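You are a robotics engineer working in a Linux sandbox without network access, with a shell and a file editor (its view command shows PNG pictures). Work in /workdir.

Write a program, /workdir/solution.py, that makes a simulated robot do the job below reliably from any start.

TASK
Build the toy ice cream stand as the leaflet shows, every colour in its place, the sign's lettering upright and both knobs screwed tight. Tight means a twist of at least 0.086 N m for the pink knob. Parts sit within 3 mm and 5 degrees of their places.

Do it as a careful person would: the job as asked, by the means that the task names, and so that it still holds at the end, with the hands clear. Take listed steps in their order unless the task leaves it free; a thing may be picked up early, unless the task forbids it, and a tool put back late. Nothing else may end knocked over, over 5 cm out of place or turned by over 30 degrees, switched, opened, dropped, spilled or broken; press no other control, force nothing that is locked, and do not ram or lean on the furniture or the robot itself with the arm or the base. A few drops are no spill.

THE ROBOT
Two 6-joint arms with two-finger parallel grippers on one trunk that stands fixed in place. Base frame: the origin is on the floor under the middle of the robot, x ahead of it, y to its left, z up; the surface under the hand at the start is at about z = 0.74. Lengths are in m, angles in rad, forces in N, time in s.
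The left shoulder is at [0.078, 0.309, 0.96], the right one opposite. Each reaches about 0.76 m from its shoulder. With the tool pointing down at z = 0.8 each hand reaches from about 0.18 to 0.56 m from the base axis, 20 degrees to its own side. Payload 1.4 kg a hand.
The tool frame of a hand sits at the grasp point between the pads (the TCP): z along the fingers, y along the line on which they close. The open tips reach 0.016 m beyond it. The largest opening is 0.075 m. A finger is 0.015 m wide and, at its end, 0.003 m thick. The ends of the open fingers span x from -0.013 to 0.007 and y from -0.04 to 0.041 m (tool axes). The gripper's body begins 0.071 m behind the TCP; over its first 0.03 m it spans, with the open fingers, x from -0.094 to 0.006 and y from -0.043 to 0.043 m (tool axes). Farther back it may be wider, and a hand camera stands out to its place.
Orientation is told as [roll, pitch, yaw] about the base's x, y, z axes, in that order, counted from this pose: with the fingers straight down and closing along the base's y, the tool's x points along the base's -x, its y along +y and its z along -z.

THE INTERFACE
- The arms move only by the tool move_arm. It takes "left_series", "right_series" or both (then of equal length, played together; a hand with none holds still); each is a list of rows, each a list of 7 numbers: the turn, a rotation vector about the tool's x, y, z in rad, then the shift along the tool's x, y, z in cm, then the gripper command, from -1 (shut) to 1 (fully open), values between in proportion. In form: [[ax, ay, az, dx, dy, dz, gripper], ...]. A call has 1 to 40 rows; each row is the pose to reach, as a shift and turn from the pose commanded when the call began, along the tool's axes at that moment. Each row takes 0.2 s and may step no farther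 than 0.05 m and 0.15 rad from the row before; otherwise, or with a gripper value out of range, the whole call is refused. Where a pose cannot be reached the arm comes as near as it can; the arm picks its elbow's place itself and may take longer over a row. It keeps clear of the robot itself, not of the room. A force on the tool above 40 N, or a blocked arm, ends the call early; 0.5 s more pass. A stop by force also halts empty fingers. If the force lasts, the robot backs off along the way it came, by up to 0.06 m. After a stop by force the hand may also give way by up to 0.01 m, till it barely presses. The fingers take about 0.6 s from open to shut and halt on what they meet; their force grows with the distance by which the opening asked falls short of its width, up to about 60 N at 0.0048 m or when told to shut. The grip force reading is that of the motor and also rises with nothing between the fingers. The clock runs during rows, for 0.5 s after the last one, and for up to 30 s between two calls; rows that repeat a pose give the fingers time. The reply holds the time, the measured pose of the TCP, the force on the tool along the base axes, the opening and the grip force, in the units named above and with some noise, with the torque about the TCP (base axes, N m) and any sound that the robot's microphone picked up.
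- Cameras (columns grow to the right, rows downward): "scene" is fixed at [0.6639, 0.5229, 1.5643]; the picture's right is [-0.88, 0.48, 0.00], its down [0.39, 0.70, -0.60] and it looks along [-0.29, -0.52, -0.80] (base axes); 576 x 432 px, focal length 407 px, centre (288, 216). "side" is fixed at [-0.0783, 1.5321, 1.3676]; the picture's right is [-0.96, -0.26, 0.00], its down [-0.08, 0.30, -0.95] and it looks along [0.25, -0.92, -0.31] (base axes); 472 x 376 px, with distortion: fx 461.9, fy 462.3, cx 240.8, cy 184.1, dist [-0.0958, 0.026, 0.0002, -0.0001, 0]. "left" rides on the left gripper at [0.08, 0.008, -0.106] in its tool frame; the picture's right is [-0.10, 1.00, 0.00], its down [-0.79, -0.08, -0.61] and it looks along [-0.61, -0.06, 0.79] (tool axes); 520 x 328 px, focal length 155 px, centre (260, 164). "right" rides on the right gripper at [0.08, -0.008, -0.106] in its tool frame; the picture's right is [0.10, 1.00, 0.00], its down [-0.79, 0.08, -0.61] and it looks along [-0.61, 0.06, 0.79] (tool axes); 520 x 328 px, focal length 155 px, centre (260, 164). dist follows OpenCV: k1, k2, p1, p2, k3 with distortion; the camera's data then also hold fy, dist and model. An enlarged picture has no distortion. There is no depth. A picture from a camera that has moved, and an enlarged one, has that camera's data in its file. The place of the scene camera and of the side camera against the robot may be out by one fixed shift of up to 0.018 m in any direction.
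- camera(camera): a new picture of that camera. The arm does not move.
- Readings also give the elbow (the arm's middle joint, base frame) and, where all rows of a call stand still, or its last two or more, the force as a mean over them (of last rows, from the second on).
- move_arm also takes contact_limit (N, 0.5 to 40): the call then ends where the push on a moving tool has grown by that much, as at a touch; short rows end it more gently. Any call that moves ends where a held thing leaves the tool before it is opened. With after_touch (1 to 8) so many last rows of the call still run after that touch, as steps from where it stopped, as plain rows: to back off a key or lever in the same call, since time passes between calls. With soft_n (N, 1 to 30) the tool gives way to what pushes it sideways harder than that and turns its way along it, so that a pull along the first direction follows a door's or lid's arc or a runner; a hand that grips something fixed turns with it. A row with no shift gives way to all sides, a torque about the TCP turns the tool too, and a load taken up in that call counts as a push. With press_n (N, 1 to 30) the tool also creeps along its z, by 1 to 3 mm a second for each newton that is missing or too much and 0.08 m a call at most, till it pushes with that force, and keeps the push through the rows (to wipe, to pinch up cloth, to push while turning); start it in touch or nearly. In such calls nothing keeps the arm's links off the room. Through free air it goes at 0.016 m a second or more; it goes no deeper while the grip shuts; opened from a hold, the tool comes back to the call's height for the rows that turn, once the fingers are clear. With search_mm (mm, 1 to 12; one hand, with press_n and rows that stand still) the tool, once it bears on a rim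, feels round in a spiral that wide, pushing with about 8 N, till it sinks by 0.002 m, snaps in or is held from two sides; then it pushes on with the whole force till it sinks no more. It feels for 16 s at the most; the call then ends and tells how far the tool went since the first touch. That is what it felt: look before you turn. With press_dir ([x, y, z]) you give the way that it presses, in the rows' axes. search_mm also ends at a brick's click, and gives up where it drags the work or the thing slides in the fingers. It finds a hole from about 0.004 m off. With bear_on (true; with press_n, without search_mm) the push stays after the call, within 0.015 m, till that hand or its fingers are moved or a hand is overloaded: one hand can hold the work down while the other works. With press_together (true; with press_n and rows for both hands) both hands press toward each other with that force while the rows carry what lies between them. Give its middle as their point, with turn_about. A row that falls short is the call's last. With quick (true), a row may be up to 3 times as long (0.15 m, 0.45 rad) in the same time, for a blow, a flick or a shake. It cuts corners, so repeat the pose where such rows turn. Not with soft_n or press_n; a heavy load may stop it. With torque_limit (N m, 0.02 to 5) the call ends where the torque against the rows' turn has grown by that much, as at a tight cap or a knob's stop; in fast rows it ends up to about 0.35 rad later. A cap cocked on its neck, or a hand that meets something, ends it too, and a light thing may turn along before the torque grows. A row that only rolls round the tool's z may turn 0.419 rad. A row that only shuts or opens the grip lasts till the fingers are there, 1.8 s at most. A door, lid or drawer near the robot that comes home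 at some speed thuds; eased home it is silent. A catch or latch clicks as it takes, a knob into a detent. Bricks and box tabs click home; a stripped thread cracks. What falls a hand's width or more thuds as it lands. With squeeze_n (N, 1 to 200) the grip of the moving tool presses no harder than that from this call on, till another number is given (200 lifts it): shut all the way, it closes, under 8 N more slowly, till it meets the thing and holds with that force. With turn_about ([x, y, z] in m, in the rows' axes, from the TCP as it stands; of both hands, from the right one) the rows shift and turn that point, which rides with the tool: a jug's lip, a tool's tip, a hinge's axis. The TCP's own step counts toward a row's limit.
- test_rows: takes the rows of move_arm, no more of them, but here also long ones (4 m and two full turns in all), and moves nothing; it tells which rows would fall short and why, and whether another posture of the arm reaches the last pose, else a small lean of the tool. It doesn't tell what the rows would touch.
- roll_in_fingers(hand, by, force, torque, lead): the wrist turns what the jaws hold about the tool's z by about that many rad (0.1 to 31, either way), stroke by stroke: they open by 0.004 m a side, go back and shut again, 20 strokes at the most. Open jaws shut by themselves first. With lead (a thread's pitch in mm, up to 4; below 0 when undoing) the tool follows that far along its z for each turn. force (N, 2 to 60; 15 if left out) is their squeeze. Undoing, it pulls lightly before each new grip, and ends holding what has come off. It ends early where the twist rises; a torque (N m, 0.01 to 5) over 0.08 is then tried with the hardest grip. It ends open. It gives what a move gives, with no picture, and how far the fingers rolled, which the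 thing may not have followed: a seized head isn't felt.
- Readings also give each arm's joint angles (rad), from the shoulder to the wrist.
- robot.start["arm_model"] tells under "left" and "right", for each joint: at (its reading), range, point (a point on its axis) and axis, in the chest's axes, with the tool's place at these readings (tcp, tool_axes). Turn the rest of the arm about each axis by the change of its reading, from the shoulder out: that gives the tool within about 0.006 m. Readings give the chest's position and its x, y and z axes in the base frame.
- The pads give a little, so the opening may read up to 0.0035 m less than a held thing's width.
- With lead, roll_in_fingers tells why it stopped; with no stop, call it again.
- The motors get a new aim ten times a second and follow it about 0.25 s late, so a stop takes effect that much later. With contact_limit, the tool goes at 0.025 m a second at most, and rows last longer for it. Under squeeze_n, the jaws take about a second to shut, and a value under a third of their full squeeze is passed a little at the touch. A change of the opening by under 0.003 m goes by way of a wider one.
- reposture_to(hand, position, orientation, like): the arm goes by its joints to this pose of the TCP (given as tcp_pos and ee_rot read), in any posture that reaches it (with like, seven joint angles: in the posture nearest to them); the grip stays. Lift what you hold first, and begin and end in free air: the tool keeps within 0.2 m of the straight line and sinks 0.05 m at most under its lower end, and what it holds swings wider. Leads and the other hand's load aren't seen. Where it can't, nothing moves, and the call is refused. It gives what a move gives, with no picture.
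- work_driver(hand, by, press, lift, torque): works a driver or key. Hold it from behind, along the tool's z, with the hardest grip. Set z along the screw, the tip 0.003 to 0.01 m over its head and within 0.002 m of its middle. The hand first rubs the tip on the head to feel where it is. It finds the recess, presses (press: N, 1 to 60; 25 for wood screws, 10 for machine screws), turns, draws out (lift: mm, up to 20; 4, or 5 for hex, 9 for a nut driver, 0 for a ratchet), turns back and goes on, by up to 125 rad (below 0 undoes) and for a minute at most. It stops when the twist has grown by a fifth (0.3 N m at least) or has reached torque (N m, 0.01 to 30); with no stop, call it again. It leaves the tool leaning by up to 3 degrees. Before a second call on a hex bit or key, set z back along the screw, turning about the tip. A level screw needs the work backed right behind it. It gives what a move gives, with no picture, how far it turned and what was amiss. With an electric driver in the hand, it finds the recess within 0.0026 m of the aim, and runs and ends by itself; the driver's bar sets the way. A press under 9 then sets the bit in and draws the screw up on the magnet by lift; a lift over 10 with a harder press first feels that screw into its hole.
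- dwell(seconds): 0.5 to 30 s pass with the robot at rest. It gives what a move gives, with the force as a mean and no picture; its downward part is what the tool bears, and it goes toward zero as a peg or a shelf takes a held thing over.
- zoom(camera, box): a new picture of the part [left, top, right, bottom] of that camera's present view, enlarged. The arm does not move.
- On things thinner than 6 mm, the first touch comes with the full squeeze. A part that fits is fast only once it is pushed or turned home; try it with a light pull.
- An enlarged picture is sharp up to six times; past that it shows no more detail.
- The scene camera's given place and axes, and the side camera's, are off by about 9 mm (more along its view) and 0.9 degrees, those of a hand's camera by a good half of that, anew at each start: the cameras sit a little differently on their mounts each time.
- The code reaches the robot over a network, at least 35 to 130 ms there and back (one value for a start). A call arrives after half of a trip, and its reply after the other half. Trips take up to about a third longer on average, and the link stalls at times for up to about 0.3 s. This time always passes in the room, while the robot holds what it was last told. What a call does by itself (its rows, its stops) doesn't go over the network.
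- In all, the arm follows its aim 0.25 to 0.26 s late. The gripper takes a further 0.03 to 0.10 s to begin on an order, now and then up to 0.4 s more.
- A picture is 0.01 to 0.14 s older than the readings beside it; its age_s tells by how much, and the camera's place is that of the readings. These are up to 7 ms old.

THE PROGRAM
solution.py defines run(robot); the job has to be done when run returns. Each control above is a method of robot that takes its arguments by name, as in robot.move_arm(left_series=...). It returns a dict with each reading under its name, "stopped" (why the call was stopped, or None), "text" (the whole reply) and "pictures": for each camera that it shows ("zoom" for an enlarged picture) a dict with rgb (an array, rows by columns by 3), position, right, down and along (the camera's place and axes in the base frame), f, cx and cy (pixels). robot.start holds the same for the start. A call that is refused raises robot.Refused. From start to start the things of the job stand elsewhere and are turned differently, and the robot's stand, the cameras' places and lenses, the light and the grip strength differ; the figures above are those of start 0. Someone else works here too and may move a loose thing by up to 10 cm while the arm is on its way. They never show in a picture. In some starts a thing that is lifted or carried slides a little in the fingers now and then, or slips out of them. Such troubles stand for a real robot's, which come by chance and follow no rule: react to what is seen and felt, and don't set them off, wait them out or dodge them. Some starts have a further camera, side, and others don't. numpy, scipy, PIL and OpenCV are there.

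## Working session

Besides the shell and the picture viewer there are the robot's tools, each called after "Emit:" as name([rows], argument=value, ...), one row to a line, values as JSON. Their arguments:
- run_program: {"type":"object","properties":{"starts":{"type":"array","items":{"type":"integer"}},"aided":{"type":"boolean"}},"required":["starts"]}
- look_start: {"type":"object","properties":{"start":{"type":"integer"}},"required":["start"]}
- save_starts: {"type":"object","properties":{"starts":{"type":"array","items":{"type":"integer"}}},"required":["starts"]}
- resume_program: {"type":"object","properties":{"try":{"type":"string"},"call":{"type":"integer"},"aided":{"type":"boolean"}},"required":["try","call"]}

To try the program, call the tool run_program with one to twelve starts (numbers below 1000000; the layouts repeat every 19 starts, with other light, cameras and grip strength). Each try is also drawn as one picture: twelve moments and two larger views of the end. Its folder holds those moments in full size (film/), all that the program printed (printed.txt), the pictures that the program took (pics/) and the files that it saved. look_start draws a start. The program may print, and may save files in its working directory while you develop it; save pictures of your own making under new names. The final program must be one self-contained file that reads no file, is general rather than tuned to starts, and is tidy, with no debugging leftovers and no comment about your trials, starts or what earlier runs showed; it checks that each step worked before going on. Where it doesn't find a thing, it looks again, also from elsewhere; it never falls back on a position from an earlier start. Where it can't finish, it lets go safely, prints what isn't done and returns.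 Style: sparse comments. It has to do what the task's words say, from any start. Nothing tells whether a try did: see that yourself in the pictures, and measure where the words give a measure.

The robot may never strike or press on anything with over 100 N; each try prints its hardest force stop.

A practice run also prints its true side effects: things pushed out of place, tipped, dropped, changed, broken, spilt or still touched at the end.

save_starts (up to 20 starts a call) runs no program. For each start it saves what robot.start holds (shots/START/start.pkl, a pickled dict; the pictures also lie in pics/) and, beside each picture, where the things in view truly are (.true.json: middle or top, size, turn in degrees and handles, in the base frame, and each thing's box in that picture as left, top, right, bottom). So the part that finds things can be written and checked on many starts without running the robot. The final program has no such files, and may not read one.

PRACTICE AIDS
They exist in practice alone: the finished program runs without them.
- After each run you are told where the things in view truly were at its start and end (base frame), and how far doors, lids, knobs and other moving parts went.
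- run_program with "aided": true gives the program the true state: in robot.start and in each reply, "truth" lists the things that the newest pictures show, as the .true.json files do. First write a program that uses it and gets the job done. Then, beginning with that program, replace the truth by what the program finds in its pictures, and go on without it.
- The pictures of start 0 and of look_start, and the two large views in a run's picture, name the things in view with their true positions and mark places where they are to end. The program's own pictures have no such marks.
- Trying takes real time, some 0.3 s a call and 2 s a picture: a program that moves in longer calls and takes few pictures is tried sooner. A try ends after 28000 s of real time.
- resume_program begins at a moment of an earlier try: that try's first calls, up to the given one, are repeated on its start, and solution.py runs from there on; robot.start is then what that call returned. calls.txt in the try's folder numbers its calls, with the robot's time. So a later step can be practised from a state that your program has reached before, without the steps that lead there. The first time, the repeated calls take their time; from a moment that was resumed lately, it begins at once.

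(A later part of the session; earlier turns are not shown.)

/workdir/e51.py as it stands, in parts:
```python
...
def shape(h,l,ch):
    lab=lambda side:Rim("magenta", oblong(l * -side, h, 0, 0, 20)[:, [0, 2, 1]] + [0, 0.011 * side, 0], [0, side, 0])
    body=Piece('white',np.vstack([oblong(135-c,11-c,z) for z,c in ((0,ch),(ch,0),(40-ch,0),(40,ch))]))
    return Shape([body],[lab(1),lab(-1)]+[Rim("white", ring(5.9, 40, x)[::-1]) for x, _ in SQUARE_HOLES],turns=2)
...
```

```bash
cd /workdir; cat src/d_arm.py; cat mont.py
```

```text
# ---------------------------------------------------------------- arms

class Chain:
    """Nominal kinematics of one arm."""
    OFFSET, UPPER, FORE, LINK, HAND = 0.02, 0.264, (-0.06, 0.245), 0.074, np.array([0.044, 0.0, 0.1662])
    JOINTS = [0, 1, 3, 4, 5, 6]

    def __init__(self, model, chest):
        self.range = np.array(model["range"])[self.JOINTS]
        self.range[3, 1] -= 0.035
        self.base = np.array([*model["point"][0][:2], 0.0]) + chest
        self.sign = np.sign(model["axis"][0][2])

    def solve(self, p, R):
        """Joint angles, the margin to the limits, and the places of elbow, forearm end and wrist."""
        wrist = p - R @ self.HAND
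        w = wrist - self.base
        azimuth = heading(w)
        out = np.stack([np.cos(azimuth), np.sin(azimuth), 0 * azimuth], -1)
        x, z = R[..., 0], R[..., 2]
        pitch = np.arctan2((z * out).sum(-1), z[..., 2]) % (2 * np.pi)
        q5 = np.arccos(np.clip(self.sign * (z * np.cross(UP, out)).sum(-1), -1, 1))
        sin, cos = np.sin(pitch)[..., None], np.cos(pitch)[..., None]
        e = out * cos - UP * sin
        q6 = self.sign * np.arctan2((np.cross(e, x) * z).sum(-1), (e * x).sum(-1))
        end = wrist - self.LINK * (out * sin + UP * cos)
        r, h = ((end - self.base) * out).sum(-1) - self.OFFSET, end[..., 2] - self.base[2]
        fore = np.hypot(*self.FORE)
        bend = np.arccos(np.clip((r * r + h * h - self.UPPER ** 2 - fore ** 2) / (2 * self.UPPER * fore), -1, 1))
        q2 = np.arctan2(r, h) - np.arctan2(fore * np.sin(bend), self.UPPER + fore * np.cos(bend))
        q3 = bend - np.arctan2(*self.FORE)
        q = np.stack([self.sign * azimuth, q2, q3, pitch - q2 - q3, q5, q6], -1)
        margin = np.minimum(q - self.range[:, 0], self.range[:, 1] - q).min(-1)
        margin = np.minimum(margin, np.minimum(q3 - 0.5, 1.2 - abs(q5 - np.pi / 2)))
        elbow = self.base + out * (self.OFFSET + self.UPPER * np.sin(q2))[..., None] \
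            + UP * self.UPPER * np.cos(q2)[..., None]
        return q, margin, (elbow, end, wrist)

    def links(self, pose):
        """Each joint's point, its link's axes and its own axis."""
        q, _, (elbow, end, wrist) = self.solve(pose.p, pose.R)
        turn, pitches = rz(self.sign * q[..., 0]), np.cumsum(q[..., 1:4], -1).T
        R = [np.eye(3), turn] + [turn @ mat(np.multiply.outer(a, [0, 1, 0])) for a in pitches]
        R.append(R[4] @ mat(np.multiply.outer(q[..., 4], [self.sign, 0, 0])))
        points = [self.base, self.base + turn[..., 0] * self.OFFSET, elbow, end, wrist, wrist]
        axes = [UP * self.sign] + [turn[..., 1]] * 3 + [R[4][..., 0] * self.sign, pose.R[..., 2] * self.sign]
        return q, list(zip(points, R, axes))


class Bend:
    """Bayesian linear model of how far the hand truly lies from its readings."""
    WAVES, NOISE = 40, np.array([0.0004] * 3 + [0.0013] * 3)

    def __init__(self, chain):
        self.chain = chain
        rng = np.random.default_rng(0)
        self.wave, self.phase = rng.normal(size=(self.WAVES, 6)), rng.uniform(0, 2 * np.pi, self.WAVES)
        n = 6 * 7 + 10 + 6 * self.WAVES
        self.mean, self.cov = np.zeros(n), np.eye(n)

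    def effect(self, pose, play, weights):
        """The shift and turn of the hand for each column of weights: every link and joint is a little off."""
        q, links = self.chain.links(pose)
        parts = iter(np.split(weights, np.cumsum([3, 3, 1, 1, 3] + [3, 3, 1] * 5 + [3, 3])))
        shift = turn = 0
        for i, (point, R, axis) in enumerate(links):
            spin, slip, angle = R @ next(parts) * 0.007, R @ next(parts) * 0.0015, next(parts) * 0.023
            if i == 0:
                angle, slip = angle + next(parts) * play * 0.002, slip + next(parts) * 0.015
            spin = spin + axis[..., None] * angle
            shift, turn = shift + slip + np.cross(spin, (pose.p - point)[..., None], axis=-2), turn + spin
        shift, turn = shift + pose.R @ next(parts) * 0.006, turn + pose.R @ next(parts) * 0.008
        waves = np.cos(q @ self.wave.T + self.phase) * np.sqrt(2 / self.WAVES)
        rest = np.tensordot(waves, next(parts).reshape(6, self.WAVES, -1), (-1, 1))
        return np.concatenate([shift, turn], -2) + rest * np.repeat([0.0006, 0.004], 3)[:, None]

    def features(self, pose, play):
        return self.effect(pose, play, np.eye(len(self.mean)))

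    def error(self, pose, play):
        return self.effect(pose, play, self.mean[:, None])[..., 0]

    def spread(self, pose, play):
        A = self.features(pose, play)
        return A @ self.cov @ A.T + np.diag(self.NOISE ** 2)

    def learn(self, pose, play, pull, information):
        """Takes in a sighting, given as its information and its pull away from the prediction."""
        A = self.features(pose, play)
        gain = self.cov @ A.T @ np.linalg.inv(np.eye(6) + information @ self.spread(pose, play))
        self.mean = self.mean + gain @ pull
        self.cov = self.cov - gain @ information @ A @ self.cov


# the finger's cross-sections along the tool: z, least and most x, thickness
FINGER = [(16, -9, 4, 3), (-14, -38, 6, 8), (-50, -75, 6, 23), (-70, -94, 6, 28)]


def finger(side, low, high):
    return Piece("dark", np.array([[x, side * y, z] for z, back, front, thick in (low, high)
                                   for x in (back, front) for y in (0, thick)]) / 1000, rough=0.0003)


FINGERS = {side: [finger(side, *pair) for pair in zip(FINGER, FINGER[1:])] for side in (-1, 1)}
HAND = [block("dark", 50, 45, -105, -71, -44, rough=0.002), block("dark", 34, 34, -200, -105, -44, rough=0.001),
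        block("dark", 30, 30, -196, -136, -90, rough=0.001)]
LENS = [Piece("dark", np.array([[x, y, z] for x, z in ((89, -98), (104, -117), (85, -132), (70, -113))
                                for y in (-19, 19)]) / 1000, rough=0.001),
        block("dark", 40, 8, -150, -118, 30, rough=0.001)]
LIMBS = [block("dark", 40, 40, -35, 1000 * length + 35, rough=0.002) for length in (0.074, 0.252, 0.264)]
SHAPES["tip-1"], SHAPES["tip1"] = Shape(FINGERS[-1][:1]), Shape(FINGERS[1][:1])


def zoom_box(frame, picture, points, most):
    """The part of a camera's picture that holds these points."""
    q = frame.pose.inv()(points)
    u = picture["f"] * q[:, :2] / np.maximum(q[:, 2:], 0.01) + [picture["cx"], picture["cy"]]
    size = np.array(picture["rgb"].shape[1::-1], float)
    low, high = np.clip(u.min(0), 0, size), np.clip(u.max(0), 0, size)
    span = size * np.clip(((high - low) / size).max(), 1 / most, 1)
    low = np.clip((low + high - span) / 2, 0, size - span)
    return [int(round(v)) for v in (*low, *(low + span))]


def cube(centre, radius):
    return centre + radius * np.array([[x, y, z] for x in (-1, 1) for y in (-1, 1) for z in (-1, 1)])


class Camera:
    def __init__(self, robot, name, frame=None):
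        self.robot, self.name, self.first = robot, name, robot.start["pictures"][name]
        self.frame = frame or Frame(camera_pose(self.first), spread(0.012, 0.012, 0.02, 0.014, 0.014, 0.014))

    def take(self, points, most=6.0):
        box = zoom_box(self.frame, self.first, points, most)
        return self.robot.zoom(camera=self.name, box=box)["pictures"]["zoom"]


class Arm:
    """One arm, moved by where its fingers truly are."""

    def __init__(self, robot, side):
        self.robot, self.side = robot, side
        start = robot.start
        self.chain = Chain(start["arm_model"][side], np.array(start["chest position"]))
        self.bend = Bend(self.chain)
        self.play, self.azimuth, self.fingers, self.residue = 0.0, None, Pose(np.zeros(3)), np.zeros(6)
        self.hand, self.held, self.hold = Frame(None), None, 0.0
        self.opening = start[side + "_width"]
        self.note(start)
        self.command = self.parking = self.read
        self.mount = self.read.inv() * camera_pose(start["pictures"][side])
        self.camera = Camera(robot, side, Frame(self.mount, None, self.hand))

    def note(self, reply):
        side = self.side
        self.width = reply[side + "_width"]
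        self.force, self.torque = np.array(reply[side + "_force"]), np.array(reply[side + "_torque"])  #dbg
        self.set_reading(Pose(reply[side + "_tcp_pos"],
                              Rotation.from_euler("xyz", reply[side + "_ee_rot"]).as_matrix() @ DOWNWARD))

    def set_reading(self, read):
        azimuth = self.chain.solve(read.p, read.R)[0][0]
        if self.azimuth is not None:
            self.play = np.clip(self.play + (azimuth - self.azimuth) / 0.002, -1, 1)
        self.read, self.azimuth, pose = read, azimuth, self.true(read)
        axes = np.kron(np.eye(2), pose.R)
        self.hand.put(pose, axes.T @ self.bend.spread(read, self.play) @ axes)

    def error(self, read):
        return self.bend.error(read, self.play) + self.residue

    def true(self, read):
        return read.twisted(self.error(read)) * self.fingers

    @property
    def pose(self):
        return self.hand.local

    def reading_for(self, pose):
        goal = read = pose * self.fingers.inv()
        for _ in range(3):
            read = goal.twisted(-self.error(read))
        return read

    def learn(self, lasting=True):
        """Takes in what a fit has found out about the hand, for good or for this place only."""
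        axes = np.kron(np.eye(2), self.pose.R)
        after, before = np.linalg.inv(axes @ self.hand.cov @ axes.T), self.bend.spread(self.read, self.play)
        error = (self.pose * self.fingers.inv()).minus(self.read)
        if lasting:
            pull = after @ (error - self.error(self.read)) + (after - np.linalg.inv(before)) @ self.residue
            self.bend.learn(self.read, self.play, pull, after - np.linalg.inv(before))
        self.residue = error - self.bend.error(self.read, self.play)

    def solids(self, own_view=False, pose=None):
        pose = pose or self.pose
        found = [(piece, pose * Pose([0, side * self.width / 2, 0]), self)
                 for side in (-1, 1) for piece in FINGERS[side]]
        found += [(piece, pose, self) for piece in HAND + ([] if own_view else LENS)]
        elbow, end, wrist = self.chain.solve(pose.p, pose.R)[2]
        joints = [wrist, end, elbow, self.chain.base]
        return found + [(limb, Pose(a, swing(UP, unit(b - a))), self) for limb, a, b in zip(LIMBS, joints, joints[1:])]

    def send(self, reads, **options):
        """Plays poses, given as readings, as the rows of one call."""
        grip = float(np.clip(2 * self.opening / 0.075 - 1, -1, 1))
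        steps = [self.command.inv() * r for r in reads]
        rows = [[*map(float, vec(s.R)), *map(float, 100 * s.p), grip] for s in steps]
        reply = self.robot.move_arm(**{self.side + "_series": rows}, **options)
        self.note(reply)
        short = "out of reach" in reply["text"]
        self.command = self.read if short or reply["stopped"] else reads[-1]
        if reply["stopped"] and "torque_limit" in options and "torque" in reply["stopped"]:
            return True
        if reply["stopped"]:
            raise Trouble(reply["stopped"])
        if short:
            raise OutOfReach(f"the {self.side} arm fell short")
        return False

    def follow(self, reads, step=0.035, turn=0.12, rest=0, **options):
        """Returns whether the twist asked for has ended the move."""
        rows = between([self.command, *reads], step, turn)[1:] + [reads[-1]] * rest
        return any(self.send(rows[k:k + 40], **options) for k in range(0, len(rows), 40))

    def move(self, *poses, **options):
        return self.follow([self.reading_for(p) for p in poses], **options)

    def advance(self, *poses, step=0.008):
        """Moves by what is missing to these poses, so that the lag of the soft joints cancels."""
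        lag = self.command.minus(self.read)
        self.follow([self.reading_for(p).twisted(lag) for p in poses], step)

    def nudge(self, shift, step=0.012):
        """Shifts the tool, as far as the arm reaches."""
        with suppress(OutOfReach):
            self.follow([self.command.shifted(shift)], step)

    def arrive(self, *poses, **options):
        """Moves through free air, and finds the commanded pose again if a stop has left it uncertain."""
        self.move(*poses, rest=1, **options)
        if norm(self.read.minus(self.command) * [1, 1, 0.5, 0.15, 0.15, 0.15]) > 0.007:
            say("resync", self.read.minus(self.command) * 1000)  #dbg
            self.command = self.read
            self.move(poses[-1], rest=1)

    def open_to(self, width, **options):
        self.opening = min(width, 0.075)
        self.send([self.command] * 3, **options)
import sys,cv2,numpy as np
d=sys.argv[1]; cols=int(sys.argv[2]); W=1560//cols; H=int(W*.68)
T=[]
for n in sys.argv[3:]:
    im=cv2.imread(f'runs/{d}/pics/{int(n):03d}_zoom.png'); s=min(W/im.shape[1],H/im.shape[0]); im=cv2.resize(im,None,fx=s,fy=s,interpolation=cv2.INTER_AREA)
    t=np.zeros((H,W,3),np.uint8); t[:im.shape[0],:im.shape[1]]=im[:H,:W]; cv2.putText(t,n,(4,20),0,.7,(0,255,255),2); T.append(t)
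while len(T)%cols: T.append(np.zeros_like(T[0]))
cv2.imwrite('v/a.png',np.vstack([np.hstack(T[i:i+cols]) for i in range(0,len(T),cols)]))
```

```bash
cd /workdir; grep -n "choose sign" runs/037_start2099/dbg.txt; awk '/choose sign/{f=1} f{print; n++} n>45{exit}' runs/037_start2099/dbg.txt | cut -c1-230
```

```text
350:[553 557] choose sign left 3.2 tilt 40 grip [30. -0. 22.] lean 0.00  [ 0.5 -0.   0.9]
376:[617 604] choose sign right 2.3 tilt 45 grip [-30.   0.  22.] lean 0.00  [ 0.5 -0.   0.9]
[553 557] choose sign left 3.2 tilt 40 grip [30. -0. 22.] lean 0.00  [ 0.5 -0.   0.9]
[553 557] travel right 0.018 [array([ 0.372, -0.217,  0.974]), array([ 0.24, -0.42,  1.  ])]
[554 564] travel left 0.018 [array([0.247, 0.434, 1.024]), array([0.318, 0.217, 0.896]), array([0.284, 0.013, 0.814])]
[558 570]   look counter:0.95[80, 31, 94] sign:0.83[102, 161, 223] hand [ 1.6  0.1  1.3  3.6 -0.7  3.1]
[560 572]   look counter:0.91[51] sign:0.96[112] hand [-0.6  0.4  0.3  1.5  0.1 -1.7]
[561 574]   at grasp [ 0.8 -1.7  0.1 -4.5 -1.2 -7.6]
[562 575]   width 0.0218 0.022
[563 576] travel left 0.018 [array([0.348, 0.018, 0.967]), array([ 0.428, -0.   ,  1.016]), array([ 0.46 , -0.006,  1.019])]
[567 582]   look sign:0.92[118, 34, 16] post:0.96[0, 0, 74] post:0.35[0, 0, 0] blue:0.35[0, 0, 0] purple:0.70[0, 0, 9] green:0.75[0, 0, 8] pink:0.35[0, 0, 0] yellow:0.35[0, 0, 0] brown:0.35[0, 0, 0] cherry:0.83[0, 0, 14] toffee:0.
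[567 582] travel left 0.018 [array([ 0.466, -0.004,  1.021])]
[568 584] resync [ -2.9   2.3 -11.5  25.1  32.6   2.7]
[572 585]   look sign:0.84[110, 42, 30] post:0.87[0, 0, 72] post:0.35[0, 0, 0] blue:0.35[0, 0, 0] purple:0.35[0, 0, 0] green:0.90[19, 21, 7] pink:0.35[0, 0, 0] yellow:0.35[0, 0, 0] brown:0.35[0, 0, 0] cherry:0.91[11, 12, 10] toffe
[575 588]   look sign:0.80[114, 31] post:0.79[0, 58] post:0.35[0, 0] blue:0.35[0, 0] purple:0.72[0, 10] green:0.90[21, 8] pink:0.35[0, 0] yellow:0.35[0, 0] brown:0.70[6, 0] cherry:0.80[13, 19] toffee:0.88[0, 23] cone:0.35[0, 0] sw
[575 588]   aim [ 1.8  0.4 59.3 -4.2  2.8 -2.3]
[576 590]   down [ 2.5  0.8 39.6  2.4 -1.7  0.1] [ 1.1 -1.2 -0.4]
[577 592]   stage [ 0.3 -0.6 24.9  2.1 -1.7 -0.2] [ 1.2 -1.9  0.2]
[578 593]   stage [-0.5 -0.9 13.4 -3.4 -0.3  1.9] [ 6.4 -3.3 -0.5]
[579 594]   home [ 0.5 -1.5 -0.2 -5.2 -2.9  3.3] [0.2 0.6 0.6]
[584 597]   look sign:0.41[79, 70, 141] purple:0.88[22, 10, 17] green:0.95[47, 9, 21] yellow:0.91[22, 11, 0] brown:0.93[8, 34, 0] cherry:0.89[31, 16, 23] toffee:0.95[31, 15, 50] swirl:0.97[50, 37, 21] hand [-0.6 -1.3  0.1  1.7 -1.
[584 597]   confirm [  -1.8    3.9   -4.5    0.8  -60.2 3089. ]
[584 597] TROUBLE the sign does not sit right
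[584 597] travel left 0.018 [array([0.388, 0.165, 1.058]), array([0.287, 0.294, 1.025]), array([0.19, 0.5 , 1.  ])]
[585 603] resync [  5.9  -1.4 -11.3 -27.3 -39.7   1.7]
[617 604] counter 0.62 [ 0.4161 -0.0459  0.74  ] -1.5197017318248387
[617 604] beliefs sig:1.2/22 pos:0.9/54 pos:0.5/27 blu:0.6/79 pur:1.0/72 gre:0.8/55 pin:0.6/63 yel:0.1/53 bro:0.8/71 che:1.3/74 tof:1.9/89 kno:0.8/41 kno:1.0/55 con:0.0/0 con:0.0/0 con:0.0/0 swi:2.0/74
[617 604] STASH m18 call 617
[617 604] choose sign right 2.3 tilt 45 grip [-30.   0.  22.] lean 0.00  [ 0.5 -0.   0.9]
[617 604] travel right 0.018 [array([ 0.459, -0.079,  0.986])]
[621 614]   look sign:0.44[71, 75, 256] post:0.72[46, 55, 36] cherry:0.96[34, 19, 34] toffee:0.98[26, 75, 43] hand [ 1.2  0.6  1.8 -2.4  0.4  2.5]
[623 616]   look sign:0.23[71] post:0.87[59] purple:0.64[4] green:0.88[23] cherry:0.91[33] toffee:0.93[40] hand [-0.1  0.9 -0.8  1.   6.5 -0.4]
[623 616] TROUBLE the sign is not where it was
[623 616] travel right 0.018 [array([ 0.361, -0.193,  1.013]), array([ 0.24, -0.42,  1.  ])]
[655 621] counter 0.61 [ 0.4161 -0.0459  0.74  ] -1.5196843275473046
[655 621] find sign 0.20 [0.6849 0.5614 0.7399] lean 0.00
[655 621] travel left 0.018 [array([0.285, 0.336, 1.03 ])]
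[657 630] register left 0 0.92 doubt 0.0019
[657 630]    final (250, 0.928)
[657 630]   hand off left [ 0.3525  0.4113 -0.2065 -0.5856  0.088   0.2437]
[662 630] travel left 0.018 [array([0.331, 0.151, 1.03 ])]
[664 632] register left 0 0.90 doubt 0.0011
[664 632]    final (255, 0.9019607843137255)
[664 632]   hand off left [-0.0916  0.3506  0.217  -0.0231  0.7795 -0.8118]
[670 632] travel left 0.018 [array([0.428, 0.315, 1.03 ])]
[672 635] register left 0 0.98 doubt 0.0015
[672 635]    final (121, 0.9834710743801653)
[672 635]   hand off left [-0.2  0.4 -0.1 -0.1 -0.2  2.5]
```

```bash
cd /workdir; python3 - <<'E'
import cv2,numpy as np,glob
def cat(run,ns,out):
    T=[]
    for n in ns:
        im=cv2.imread(f'runs/{run}/L{n:04d}.jpg')
        if im is None: print('no',n); continue
        print(n,im.shape)
        T.append(im)
    W=max(t.shape[1] for t in T)
    T=[np.pad(t,((0,0),(0,W-t.shape[1]),(0,0))) for t in T]
    cv2.imwrite(out,np.vstack(T))
cat('037_start2099',[560,567,575,584],'v/a.png')
E
ls runs/037_start2102 | tr '\n' ' '
```

```text
560 (328, 520, 3)
567 (328, 1477, 3)
575 (328, 957, 3)
584 (328, 1368, 3)
L0121.jpg L0123.jpg L0131.jpg L0134.jpg L0141.jpg L0145.jpg L0147.jpg L0154.jpg L0157.jpg L0164.jpg L0168.jpg L0170.jpg L0177.jpg L0180.jpg L0186.jpg L0189.jpg L0191.jpg L0199.jpg L0202.jpg L0209.jpg L0214.jpg L0251.jpg L0253.jpg L0260.jpg L0263.jpg L0269.jpg L0274.jpg L0276.jpg L0284.jpg L0287.jpg L0293.jpg L0296.jpg L0298.jpg L0306.jpg L0310.jpg L0317.jpg L0321.jpg L0323.jpg L0330.jpg L0333.jpg L0340.jpg L0344.jpg L0346.jpg L0353.jpg L0356.jpg L0362.jpg L0367.jpg L0369.jpg L0377.jpg L0380.jpg L0387.jpg L0392.jpg L0394.jpg L0402.jpg L0406.jpg L0413.jpg L0416.jpg L0418.jpg L0425.jpg L0428.jpg L0435.jpg L0438.jpg L0440.jpg L0526.jpg L0528.jpg L0536.jpg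 L0540.jpg L0547.jpg L0551.jpg L0553.jpg L0643.jpg L0645.jpg L0653.jpg L0657.jpg L0661.jpg L0665.jpg L0669.jpg L0673.jpg L0677.jpg L0680.jpg L0688.jpg L0692.jpg L0695.jpg L0700.jpg L0737.jpg L0739.jpg L0747.jpg L0751.jpg L0755.jpg L0759.jpg L0764.jpg L0769.jpg L0773.jpg L0777.jpg L0781.jpg L0787.jpg L0791.jpg L0797.jpg L0834.jpg L0836.jpg L0844.jpg L0848.jpg L0852.jpg L0856.jpg L0859.jpg L0864.jpg L0868.jpg L0872.jpg L0876.jpg L0880.jpg L0886.jpg L0891.jpg L0896.jpg L0900.jpg L0906.jpg L0943.jpg L0945.jpg L0953.jpg L0957.jpg L0961.jpg L0965.jpg L0970.jpg L0975.jpg L0979.jpg L0983.jpg L0987.jpg L0993.jpg L0997.jpg L1000.jpg L1005.jpg L1042.jpg L1044.jpg L1052.jpg L1056.jpg L1060.jpg L1064.jpg L1067.jpg L1072.jpg L1076.jpg L1080.jpg L1084.jpg L1088.jpg L1091.jpg L1097.jpg L1101.jpg L1107.jpg L1144.jpg L1146.jpg L1154.jpg L1158.jpg L1162.jpg L1165.jpg L1170.jpg L1174.jpg L1178.jpg L1182.jpg L1187.jpg L1192.jpg L1197.jpg L1200.jpg L1205.jpg L1242.jpg L1244.jpg L1252.jpg L1256.jpg L1260.jpg L1264.jpg L1267.jpg L1272.jpg L1276.jpg L1280.jpg L1284.jpg L1287.jpg L1291.jpg L1297.jpg L1301.jpg L1304.jpg L1309.jpg L1346.jpg L1348.jpg L1356.jpg L1360.jpg L1363.jpg L1366.jpg L1370.jpg L1374.jpg L1378.jpg L1382.jpg L1389.jpg L1393.jpg L1396.jpg L1401.jpg L1438.jpg L1440.jpg L1448.jpg L1452.jpg L1456.jpg L1460.jpg L1464.jpg L1468.jpg L1472.jpg L1476.jpg L1481.jpg L1484.jpg L1489.jpg L1526.jpg L1528.jpg L1536.jpg L1540.jpg L1544.jpg L1548.jpg L1551.jpg L1556.jpg L1560.jpg L1564.jpg L1568.jpg L1572.jpg L1577.jpg L1580.jpg L1585.jpg L1587.jpg L1589.jpg L1676.jpg L1678.jpg calls.txt dbg.txt film film.png log.pkl m01.pkl m02.pkl m03.pkl m04.pkl m05.pkl m06.pkl m07.pkl m08.pkl m09.pkl m10.pkl m11.pkl m12.pkl m13.pkl m14.pkl m15.pkl m16.pkl m17.pkl m18.pkl m19.pkl m20.pkl m21.pkl m22.pkl m23.pkl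 m24.pkl m25.pkl m26.pkl m27.pkl m28.pkl m29.pkl m30.pkl m31.pkl m32.pkl m33.pkl m34.pkl m35.pkl pics printed.txt solution.py 
```

View /workdir/v/a.png

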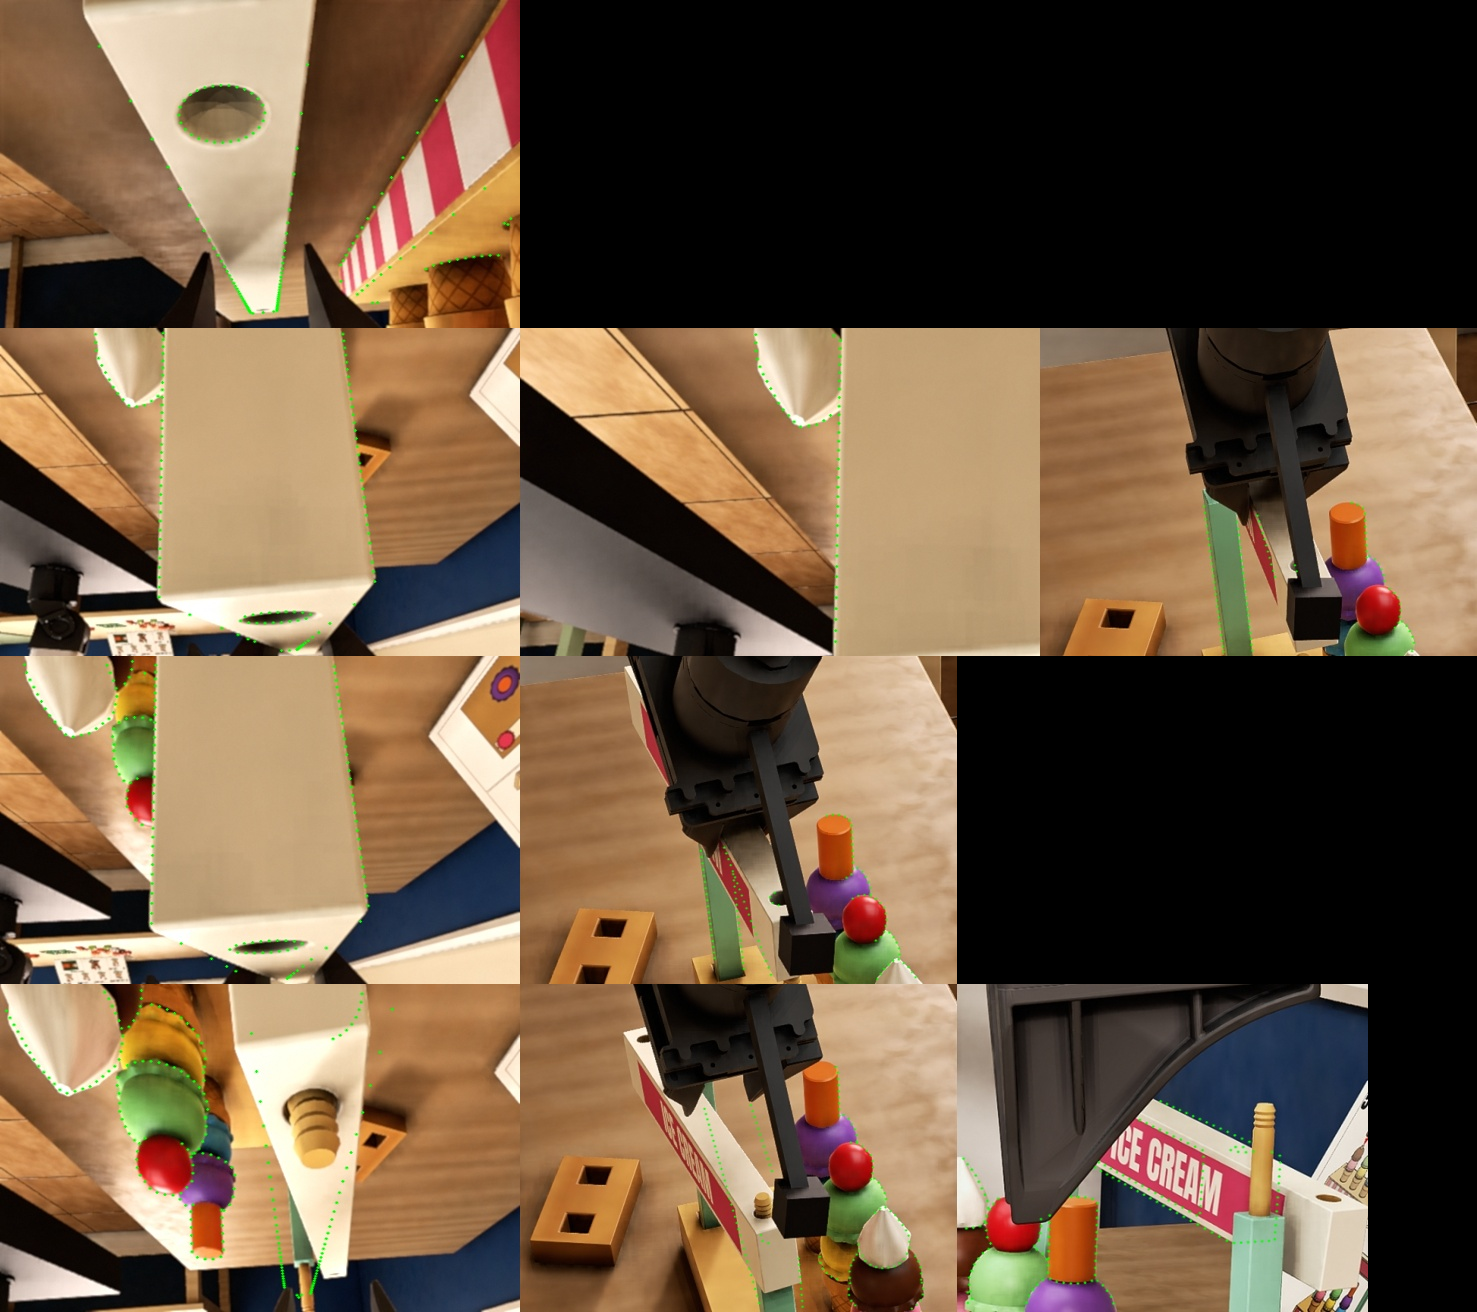

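```bash
cd /workdir; sed -n '555,590p' runs/037_start2099/calls.txt | cut -c1-260; ls runs/037_start2099/pics | wc -l; ls runs/037_start2099/film; grep -n "choose post" -A14 runs/037_start2099/dbg.txt | tail -42 | cut -c1-260
```

```text
555 570.0 s move_arm
556 570.0 s zoom
557 570.1 s zoom
558 570.2 s zoom
559 572.1 s move_arm
560 572.1 s zoom
561 573.6 s move_arm
562 575.0 s move_arm
563 576.4 s move_arm
564 581.6 s move_arm
565 581.7 s zoom
566 581.8 s zoom
567 581.8 s zoom
568 583.9 s move_arm
569 584.9 s move_arm
570 584.9 s zoom
571 585.0 s zoom
572 585.1 s zoom
573 587.6 s move_arm
574 587.7 s zoom
575 587.8 s zoom
576 590.3 s move_arm
577 591.7 s move_arm
578 592.9 s move_arm
579 594.3 s move_arm
580 595.7 s move_arm
581 597.1 s move_arm
582 597.2 s zoom
583 597.3 s zoom
584 597.4 s zoom
585 603.4 s move_arm
586 604.4 s move_arm
587 604.5 s zoom
588 604.5 s zoom
589 604.6 s zoom
590 604.7 s zoom
1964
00_0s.png
01_23s.png
02_76s.png
03_124s.png
04_162s.png
05_227s.png
06_284s.png
07_398s.png
08_518s.png
09_640s.png
10_969s.png
11_1054s.png
304:[451 455] choose post right 4.2 tilt 35 grip [  0.   0. 140.] lean 0.00  [0.5 0.1 0.8]
305-[451 455] travel right 0.018 [array([ 0.415, -0.13 ,  0.97 ]), array([ 0.498, -0.276,  0.951]), array([ 0.518, -0.275,  0.929])]
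306-[455 460]   look post:0.77[135, 122, 67] post:0.91[87, 92, 90] hand [ 2.1  0.3 -1.3 13.3 15.7 -1. ]
307-[457 462]   look post:0.96[129] post:0.94[87] hand [ 0.2048  0.2552 -0.0432  0.705  -0.8175  0.3549]
308-[458 464]   at grasp [ 0.4 -0.1 -1.  -3.1  1.3 -6.4]
309-[459 466]   width 0.0231 0.018
310-[459 466] TROUBLE the fingers missed the post
311-[460 467] travel right 0.004 [array([ 0.456, -0.289,  0.928]), array([ 0.24, -0.42,  1.  ])]
312-[493 492] counter 0.65 [ 0.4162 -0.0458  0.74  ] -1.5195824800423696
313-[493 492] beliefs sig:1.9/38 pos:1.1/63 pos:1.0/57 blu:0.6/80 pur:1.0/66 gre:0.8/54 pin:0.6/59 yel:0.1/58 bro:0.8/64 che:1.0/65 tof:1.9/81 kno:0.8/41 kno:1.0/55 con:0.0/0 con:0.0/0 con:0.0/0 swi:2.0/71
314-[493 492] STASH m15 call 493
315:[493 492] choose post right 3.5 tilt 35 grip [  0.   0. 140.] lean 0.00  [0.5 0.1 0.8]
316-[493 492] travel right 0.018 [array([ 0.369, -0.232,  0.975]), array([ 0.529, -0.186,  0.931])]
317-[497 499]   look post:0.99[119, 31, 88] post:0.98[135, 86, 93] hand [ 0.4 -0.4 -0.7  1.8 -0.7  1.7]
318-[499 502]   look post:0.97[124] post:0.97[125] hand [-0.0352  0.1813  0.1282  0.3132 -0.2605  0.1455]
319-[500 503]   at grasp [ 0.6  1.1  0.8  2.7 -2.6  2. ]
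320-[501 505]   width 0.0172 0.018
321-[502 506] travel right 0.018 [array([ 0.477, -0.044,  0.981]), array([0.446, 0.074, 0.945])]
322-[507 509]   look post:0.93[94, 101, 84, 28] counter:0.97[54, 56, 265, 74] pink:0.94[0, 0, 32, 16] yellow:0.86[0, 0, 8, 10] brown:0.91[9, 11, 41, 18] cone:0.85[0, 0, 14, 9] cone:0.73[0, 0, 7, 0] hand [-1.2  0.9  1.1 -3.6 -4.5  5.2]
323-[507 509] travel right 0.018 [array([0.446, 0.073, 0.944])]
324-[512 512]   look post:0.98[93, 100, 88, 24] counter:0.97[40, 41, 256, 74] pink:0.94[0, 0, 32, 16] yellow:0.83[0, 0, 4, 10] brown:0.96[11, 13, 42, 19] cone:0.89[0, 0, 15, 10] cone:0.73[0, 0, 7, 0] hand [-0.9  0.8 -0.1 -0.1  1.2  2.4]
325-[516 514]   look post:0.96[93, 93, 24] counter:0.96[44, 247, 67] pink:0.94[0, 35, 17] yellow:0.84[0, 4, 11] brown:0.93[11, 44, 19] cone:0.87[0, 17, 10] cone:0.70[0, 6, 0] hand [ 0.1778  0.1114  0.0216 -0.5804 -0.1521  0.7822]
326-[516 514]   aim [ 2.2  2.  32.7  7.9 -8.6  4.7]
327-[517 518]   down [ 1.   0.6  4.5  3.1 -1.7  0.1] [0.2 0.5 0.3]
328-[518 519]   home [ 1.4  0.2 -0.4  2.3 -2.8 -0.1] [1.6 2.  3.7]
329-[522 522]   look post:0.96[97, 137] counter:0.98[47, 212] pink:0.93[5, 36] cone:0.80[0, 16] hand [ 0.2025 -0.9639  0.1528 -0.8456 -0.6929 -0.2424]
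--
332:[522 522] choose post right 4.1 tilt 40 grip [  0.   0. 140.] lean 0.00  [ 0.5 -0.2  0.8]
333-[522 522] travel right 0.018 [array([0.406, 0.069, 0.955]), array([ 0.435, -0.18 ,  0.957]), array([ 0.509, -0.291,  0.949]), array([ 0.529, -0.29 ,  0.927])]
334-[526 532]   look post:0.99[129, 131, 113] hand [ 1.3 -0.4 -0.5  5.2 11.7  0.2]
335-[528 534]   look post:0.96[114] hand [-0.0244  0.0177  0.0594  0.2843 -0.0417  0.0373]
336-[529 535]   at grasp [ 0.5  0.5 -0.2  0.2 -4.8 -2.4]
337-[530 537]   width 0.0169 0.018
338-[531 538] travel right 0.018 [array([ 0.474, -0.175,  0.973]), array([ 0.458, -0.162,  0.943])]
339-[536 541]   look post:0.97[102, 96, 82, 78] counter:0.90[49, 37, 72, 192] blue:0.88[0, 0, 11, 28] purple:0.95[27, 39, 31, 33] cone:0.82[0, 0, 9, 9] cone:0.35[0, 0, 0, 0] hand [ 0.6  0.2 -0.2  2.4 -0.6 -1. ]
340-[540 544]   look post:0.97[100, 88, 82] counter:0.89[47, 64, 169] blue:0.93[0, 11, 30] purple:0.96[31, 33, 35] cone:0.86[0, 9, 9] cone:0.35[0, 0, 0] hand [-0.0552  0.638   0.269   0.5018  0.1861  0.4436]
341-[540 544]   aim [ 1.3  0.9 29.2 -2.9 -6.4 -2.6]
342-[541 547]   down [  5.2   1.2  16.2  -0.1 -15.6   0.8] [-0.3  0.4  7.5]
343-[546 549]   look post:0.96[100, 88, 82] counter:0.91[46, 65, 172] blue:0.93[0, 11, 30] purple:0.95[31, 33, 35] cone:0.86[0, 9, 9] cone:0.35[0, 0, 0] hand [-0.1046  0.2851 -0.1012 -0.1878  0.7882  0.5504]
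344-[546 549]   aim [-2.   0.6 30.9  2.4  9.9  0.4]
345-[547 552]   down [1.6 0.9 6.6 4.8 1.3 0.2] [-1.3 -0.5 -0.3]
346-[548 554]   home [ 1.6  0.9 -0.1  4.7  1.3 -0.3] [-0.2 -0.4  4.2]
```

```bash
cd /workdir; grep -n "^\[5\(67\|72\|75\) " runs/037_start2099/dbg.txt; grep -n "sign\|post" src/b_parts.py; cat src/f_plan.py | sed -n 95,170p
```

```text
358:[567 582]   look sign:0.92[118, 34, 16] post:0.96[0, 0, 74] post:0.35[0, 0, 0] blue:0.35[0, 0, 0] purple:0.70[0, 0, 9] green:0.75[0, 0, 8] pink:0.35[0, 0, 0] yellow:0.35[0, 0, 0] brown:0.35[0, 0, 0] cherry:0.83[0, 0, 14] toffee:0.86[0, 0, 19] cone:0.35[0, 0, 0] swirl:0.94[23, 31, 0] hand [-1.  -0.3 -0.9 -3.7 -3.2  0.2]
359:[567 582] travel left 0.018 [array([ 0.466, -0.004,  1.021])]
361:[572 585]   look sign:0.84[110, 42, 30] post:0.87[0, 0, 72] post:0.35[0, 0, 0] blue:0.35[0, 0, 0] purple:0.35[0, 0, 0] green:0.90[19, 21, 7] pink:0.35[0, 0, 0] yellow:0.35[0, 0, 0] brown:0.35[0, 0, 0] cherry:0.91[11, 12, 10] toffee:0.80[0, 0, 11] cone:0.35[0, 0, 0] swirl:0.94[23, 26, 0] hand [ 0.4 -0.1  0.2 -0.9  1.8 -3.5]
362:[575 588]   look sign:0.80[114, 31] post:0.79[0, 58] post:0.35[0, 0] blue:0.35[0, 0] purple:0.72[0, 10] green:0.90[21, 8] pink:0.35[0, 0] yellow:0.35[0, 0] brown:0.70[6, 0] cherry:0.80[13, 19] toffee:0.88[0, 23] cone:0.35[0, 0] swirl:0.95[39, 16] hand [ 0.3 -0.2 -0.2 -0.   0.1 -2.5]
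363:[575 588]   aim [ 1.8  0.4 59.3 -4.2  2.8 -2.3]
146:    "post": Shape([block("mint", 9, 9, 0, 160), lathe("peg", (5, 160), (5, 210), (3.5, 212))], turns=4,
148:    "sign": Shape([block("white", 135, 11, 0, 40)],
181:        """Makes its place on the table uncertain. A post has play in its holder, and what has fallen may roll."""
184:        elif self.kind == "post":
            """What is close to one of the ends may stay so near that end."""
            away = norm(poses.p[:, None] - ends.p, axis=2)
            return (self.room(poses, each=True) > np.minimum(margin, (tight + 0.25 * away).min(2))).all(0)

        def free(a, b):
            way = stack(between([a, b], 0.012, 0.06))
            return (self.reach(way) > least_reach).all() and clear(way).all()

        if free(start, goal):
            return [goal]
        pick = rng.integers(2, size=n)
        p = start.p + rng.uniform(-0.1, 1.1, (n, 1)) * (goal.p - start.p) + rng.normal(size=(n, 3)) * [0.07, 0.07, 0.02]
        p[:, 2] += rng.uniform(0, 0.2, n)
        own = tool_axes(heading(p - chain.base) + rng.normal(size=n) * 0.4, rng.uniform(0.1, 1.0, n))
        R = np.where(rng.random((n, 1, 1)) < 0.5, own, ends.R[pick])
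        close = [end.shifted(d * k) for end in (start, goal) for k in (0.03, 0.06, 0.1, 0.15)
                 for d in (UP, -end.R[:, 2], unit(UP + unit(chain.base - end.p)))]
        nodes = Pose(np.vstack([stack(close).p, p]), np.vstack([stack(close).R, R]))
        nodes = nodes[self.reach(nodes) > least_reach + 0.01]
        nodes = nodes[clear(nodes)]
        nodes = Pose(np.vstack([ends.p, nodes.p]), np.vstack([ends.R, nodes.R]))
        angle = np.arccos(np.clip((np.einsum("aij,bij->ab", nodes.R, nodes.R) - 1) / 2, -1, 1))
        angle = np.maximum(angle, abs(np.subtract.outer(*[self.roll(nodes)] * 2)))
        length = np.hypot(norm(nodes.p[:, None] - nodes.p, axis=2), 0.15 * angle)
        cost, checked = length + length ** 2 * 0.5 + 0.02, set()
        for _ in range(600):
            before = dijkstra(cost, indices=0, return_predecessors=True)[1]
            if before[1] < 0:
                return None
            path = [1]
            while path[0]:
                path.insert(0, before[path[0]])
            for a, b in zip(path, path[1:]):
                if (a, b) not in checked:
                    if not free(nodes[a], nodes[b]):
                        cost[a, b] = cost[b, a] = 0
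                        break
                    checked.add((a, b))
            else:
                return [nodes[k] for k in path[1:]]
        return None


def way_out(kind, tools):
    """The direction in which the fingers come to a kind of thing and leave it."""
    y = tools.R[..., 1]
    return -tools.R[..., 2] if kind == "post" else unit(UP - y * y[..., 2:])


class Grasps:
    """The ways to hold a kind of thing: poses of the tool in its frame, by yaw and sort."""

    def __init__(self, kind, fallen=False):
        self.kind, self.shape, self.slack, self.closer = kind, SHAPES[kind], 0.014 if kind == "sign" else 0.02, 0.0
        tilts = np.radians(np.r_[-120:-59:15, -15:40:10, 40:76:5, 80:151:10] if fallen else np.r_[-15:76:5])
        sorts = [(tilt, *grip) for grip in self.shape.grips for tilt in tilts]
        tilt, x, height, self.width, cost = np.array(sorts).T
        self.cost = 1000 * cost + 1.5 * abs(tilt - 0.35) + 3 * np.maximum(abs(tilt) - 0.7, 0)
        count = 2 if kind == "sign" else self.shape.turns or 48
        self.yaws = np.arange(count) * 2 * np.pi / count
        self.turns, R = Pose(np.zeros((count, 3)), rz(self.yaws)), tool_axes(0.0, tilt)
        self.poses = self.turns[:, None] * Pose(np.c_[x, 0 * x, height] - R @ (PAD + 0.0035 * fallen * UP), R)

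    def rate(self, arm, solids, pose, slack, depth=0.0):
        """The merit of each grasp on the thing at a pose, where it has to rise by depth to come free."""
        merit, tools = np.full((len(self.yaws), len(self.width)), -np.inf), pose * self.poses
        for width in set(self.width):
            chosen = np.broadcast_to(self.width == width, merit.shape)
            out = way_out(self.kind, tools[chosen])
            shifts = [0 * UP, 0.025 * out, 0.05 * out] + [(depth + 0.02) * UP] * (depth > 0.02 or self.kind == "post")
            space = Space(arm, solids, min(width + slack, 0.075), closer=self.closer)
            merit[chosen] = space.merit(tools[chosen], shifts)
        return merit
```

```bash
cd /workdir; sed -n 140,187p src/b_parts.py; ls runs/037_start2099/pics | grep -n "" | grep png | awk -F: '{print $2}' | sed -n 1,3p; python3 - <<'E'
L=open('/workdir/runs/037_start2099/calls.txt').read().splitlines()
n=0
for l in L:
    if 'zoom' in l:
        n+=1
        if 556<=int(l.split()[0])<=584: print(l,n)
E
ls runs/037_start2099/pics | sed -n 900,930p | tr '\n' ' '; sed -n 1,80p src/x_dev.py
```

```text
    "cherry": Shape([lathe("red", (9.1, 0), (12.9, 4.6), (14, 11.3), (13.6, 17.8), (9, 25), (5, 27))],
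                    grips=[(0, 13, 28, 0), (0, 16, 28, 0.3), (0, 19, 28, 1)]),
    "toffee": Shape([lathe("orange", (10.3, 0), (11.3, 1), (11.3, 37), (10.3, 38))],
                    grips=[(0, 22, 23, 0), (0, 30, 23, 0.5)]),
    "knob": Shape([lathe("magenta", (12, 0), (15.4, 3), (15.4, 17.5), (12, 23.5), (3.5, 26.3), rough=0.0004)],
                  grips=[(0, 13, 30.5, 0), (0, 15.5, 30.5, 0.3), (0, 18, 30.5, 1)]),
    "post": Shape([block("mint", 9, 9, 0, 160), lathe("peg", (5, 160), (5, 210), (3.5, 212))], turns=4,
                  grips=[(0, 140, 18, 0), (0, 115, 18, 0), (0, 90, 18, 0.2)]),
    "sign": Shape([block("white", 135, 11, 0, 40)],
                  [label(1), label(-1)] + [Rim("white", ring(5.9, 40, x)[::-1]) for x, _ in SQUARE_HOLES],
                  turns=2, grips=[(x, z, 22, (x / 60) ** 2 + (z != 22))
                                  for x in range(-120, 121, 30) for z in (15, 22, 30)]),
    "trunk": Shape([block("dark", 121, 432, 796, 856, 41, rough=0.002)]),
    "holder": Shape([block("wood", 51, 30, 0, 20, rough=0.001)], turns=2),
    "leaflet": Shape([block("paper", 2, 210, 0, 297, 2, rough=0.001), block(None, 50, 200, 20, 200, 55)], turns=1),
}


class Thing(Frame):
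    def __init__(self, kind, pose, cov=None, parent=None):
        super().__init__(pose, cov, parent)
        self.kind, self.shape = kind, SHAPES[kind]

    @property
    def centre(self):
        return self.pose(self.shape.centre)

    @property
    def fallen(self):
        return self.pose.lean > 0.3

    def solids(self):
        pose = self.pose
        return [(piece, pose, self) for piece in self.shape.pieces]

    def loosen(self, sideways, height, lean, yaw):
        """Sets its uncertainty, told in the world's axes."""
        axes = np.kron(np.eye(2), self.pose.R)
        self.cov = axes.T @ spread(sideways, sideways, height, lean, lean, yaw) @ axes

    def unsettle(self, sideways, yaw):
        """Makes its place on the table uncertain. A post has play in its holder, and what has fallen may roll."""
        if self.fallen:
            self.loosen(sideways, 0.003, 0.12, 0.15)
        elif self.kind == "post":
            self.loosen(sideways, 0.002, 0.03, 4 * yaw)
        else:
            self.loosen(sideways, 0.0004, 0.003, yaw)
000_left.png
000_right.png
000_scene.png
556 570.0 s zoom 348
557 570.1 s zoom 349
558 570.2 s zoom 350
560 572.1 s zoom 351
565 581.7 s zoom 352
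566 581.8 s zoom 353
567 581.8 s zoom 354
570 584.9 s zoom 355
571 585.0 s zoom 356
572 585.1 s zoom 357
574 587.7 s zoom 358
575 587.8 s zoom 359
582 597.2 s zoom 360
583 597.3 s zoom 361
584 597.4 s zoom 362
264_zoom.png 265_zoom.json 265_zoom.png 266_zoom.json 266_zoom.png 270_zoom.json 270_zoom.png 271_zoom.json 271_zoom.png 272_zoom.json 272_zoom.png 274_zoom.json 274_zoom.png 279_zoom.json 279_zoom.png 280_zoom.json 280_zoom.png 281_zoom.json 281_zoom.png 282_zoom.json 282_zoom.png 284_zoom.json 284_zoom.png 285_zoom.json 285_zoom.png 286_zoom.json 286_zoom.png 292_zoom.json 292_zoom.png 293_zoom.json 293_zoom.png 

import pickle, time, sys, traceback, os
D = np.radians
KIND={'toy ice cream counter':'counter','toy cone':'cone','toy cream swirl':'swirl','toy cherry':'cherry','toy toffee stick':'toffee','green post':'post','ice cream sign':'sign',**{c+' toy scoop':c for c in 'pink yellow blue brown green purple'.split()}}
class Spy:
    """Logs every call."""
    def __init__(s, robot):
        global robot_debug
        robot_debug = s
        s.r = robot; s.start = robot.start; s.Refused = robot.Refused; s.log = []; s.truth = {}; s.n = 0; s.t = 0; s.views = []; s.scene = None; s.nd = 0; s.spent = {}
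        s.take(robot.start); s.f = open('dbg.txt', 'w'); s.t0 = time.time()
    def take(s, r):
        if r.get('truth'): s.last = r['truth']; s.truth_n = s.n
    def __getattr__(s, name):
        if name.startswith('__') or name == 'last': raise AttributeError(name)
        def f(**k):
            t0 = time.time(); r = getattr(s.r, name)(**k); s.n += 1; s.spent[name] = s.spent.get(name, 0) + time.time() - t0
            s.t = r.get('time_s', s.t); s.take(r)
            s.log.append((name, k, {a: b for a, b in r.items() if a != 'pictures'}))
            extra = [l for l in r['text'].split('\n') if not l.startswith(('left_', 'right_', 'chest', 'time_s', 'taken')) and 'joints allow' not in l and 'of its own' not in l and 'as much as was asked' not in l]
            if extra: say('   >>', name, ' | '.join(extra)[:400])
            return r
        return f
    def keep(s, name, pic, scene):
        s.scene = scene; P = camera_pose(pic); cam = [c for c in scene.fixed + [a.camera for a in scene.arms] if c.name == name][0]
        s.views.append(dict(cam=name, n=s.n, rgb=cv2.imencode('.jpg', pic['rgb'], [1, 97])[1], p=P.p, R=P.R, f=pic['f'], c=np.array([pic['cx'], pic['cy']]) - .5, truth=getattr(s, 'last', None),
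            est=(cam.frame.pose.p, cam.frame.pose.R), arms={a.side: (a.pose.p, a.pose.R, a.width) for a in scene.arms}, things=[(t.kind, t.pose.p, t.pose.R) for t in scene.things]))
    def draw(s, views, things, scene):
        ims = []
        for v in views:
            im = np.uint8(v.rgb).copy()
            for t in things:
                for p in Outline(v, t, scene.solids(), gap=8).pixels: cv2.circle(im, tuple(np.int32(p * 16)), 13, (0, 255, 0), -1, 16, 4)
            ims.append(cv2.resize(im, (int(im.shape[1] * 328 / im.shape[0]), 328), interpolation=cv2.INTER_AREA))
        cv2.imwrite('L%04d.jpg' % s.n, np.hstack(ims)[:, :, ::-1])
    def mark(s, b):
        s.nd += 1; stash(b, 'm%02d' % s.nd); s.save()
    def save(s):
        pickle.dump((s.log, s.views), open('log.pkl', 'wb'))
def say(*a):
    s = robot_debug
    np.set_printoptions(precision=3 if a and a[0] in ('travel',) else 1 if any(isinstance(x, np.ndarray) and abs(x).max() > 1.2 for x in a) else 4, suppress=True, linewidth=300, legacy='1.25')
    print(f'[{s.n} {s.t:.0f}]', *a, file=s.f, flush=True)
def true_things():
    out = []
    for t in getattr(robot_debug, 'last', []):
        if t['name'] in KIND:
            th = Thing(KIND[t['name']], Pose([*t['centre'][:2], t['centre'][2] - SHAPES[KIND[t['name']]].centre[2]], rz(D(t['yaw'])))); th.tilt = t['tilt']; out.append(th)
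    return out
def gauge():
    C = [t for t in true_things() if t.kind == 'counter']
    if C: robot_debug.C = C[0]
    return robot_debug.scene.counter.pose * robot_debug.C.pose.inv()
def check(thing):
    if not true_things(): return
    G = gauge(); T = [t for t in true_things() if t.kind == thing.kind]
    if T:
        t = min(T, key=lambda t: norm(G(t.centre) - thing.centre))
        say('    truth-est', thing.kind, (G(t.centre) - thing.centre) * 1000, 'tilt', t.tilt, 'est %.1f' % np.degrees(thing.pose.lean), 'dyaw %.1f' % np.degrees(wrap((G * t.pose).yaw - thing.pose.yaw, np.pi / 2)) if thing.shape.turns else '', 'age', robot_debug.n - robot_debug.truth_n)
def stash(b, name):
    robot = robot_debug; cams = b.fixed + [a.camera for a in b.arms]
    class P(pickle.Pickler):
        def persistent_id(s, o):
            if o is robot: return 'robot'
            if isinstance(o, type) and o.__name__ in globals() and globals()[o.__name__] is o and o.__module__ == Pose.__module__: return 'cls ' + o.__name__
            if o is robot.Refused: return 'refused'
            if isinstance(o, Shape): return 'shape ' + [k for k, v in SHAPES.items() if v is o][0]
    P(open(name + '.pkl', 'wb'), 2).dump(b); say('STASH', name, 'call', robot.n)
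def unstash(path):
    class U(pickle.Unpickler):
        def persistent_load(s, i): return robot_debug if i == 'robot' else robot_debug.Refused if i == 'refused' else globals()[i[4:]] if i[0] == 'c' else SHAPES[i[6:]]
    b = U(open(path, 'rb')).load(); robot_debug.scene = b; return b
def guarded(go):
    def run(robot):
        robot = Spy(robot)
        try: go(robot)
        except Exception: say(traceback.format_exc()); print(traceback.format_exc()[-300:])
        finally: robot.save(); say('real %.0f s' % (time.time() - robot.t0), 'cpu %.0f' % time.process_time(), 'rss', __import__('resource').getrusage(0).ru_maxrss >> 10, {k: round(v) for k, v in robot.spent.items()})
    return run
```

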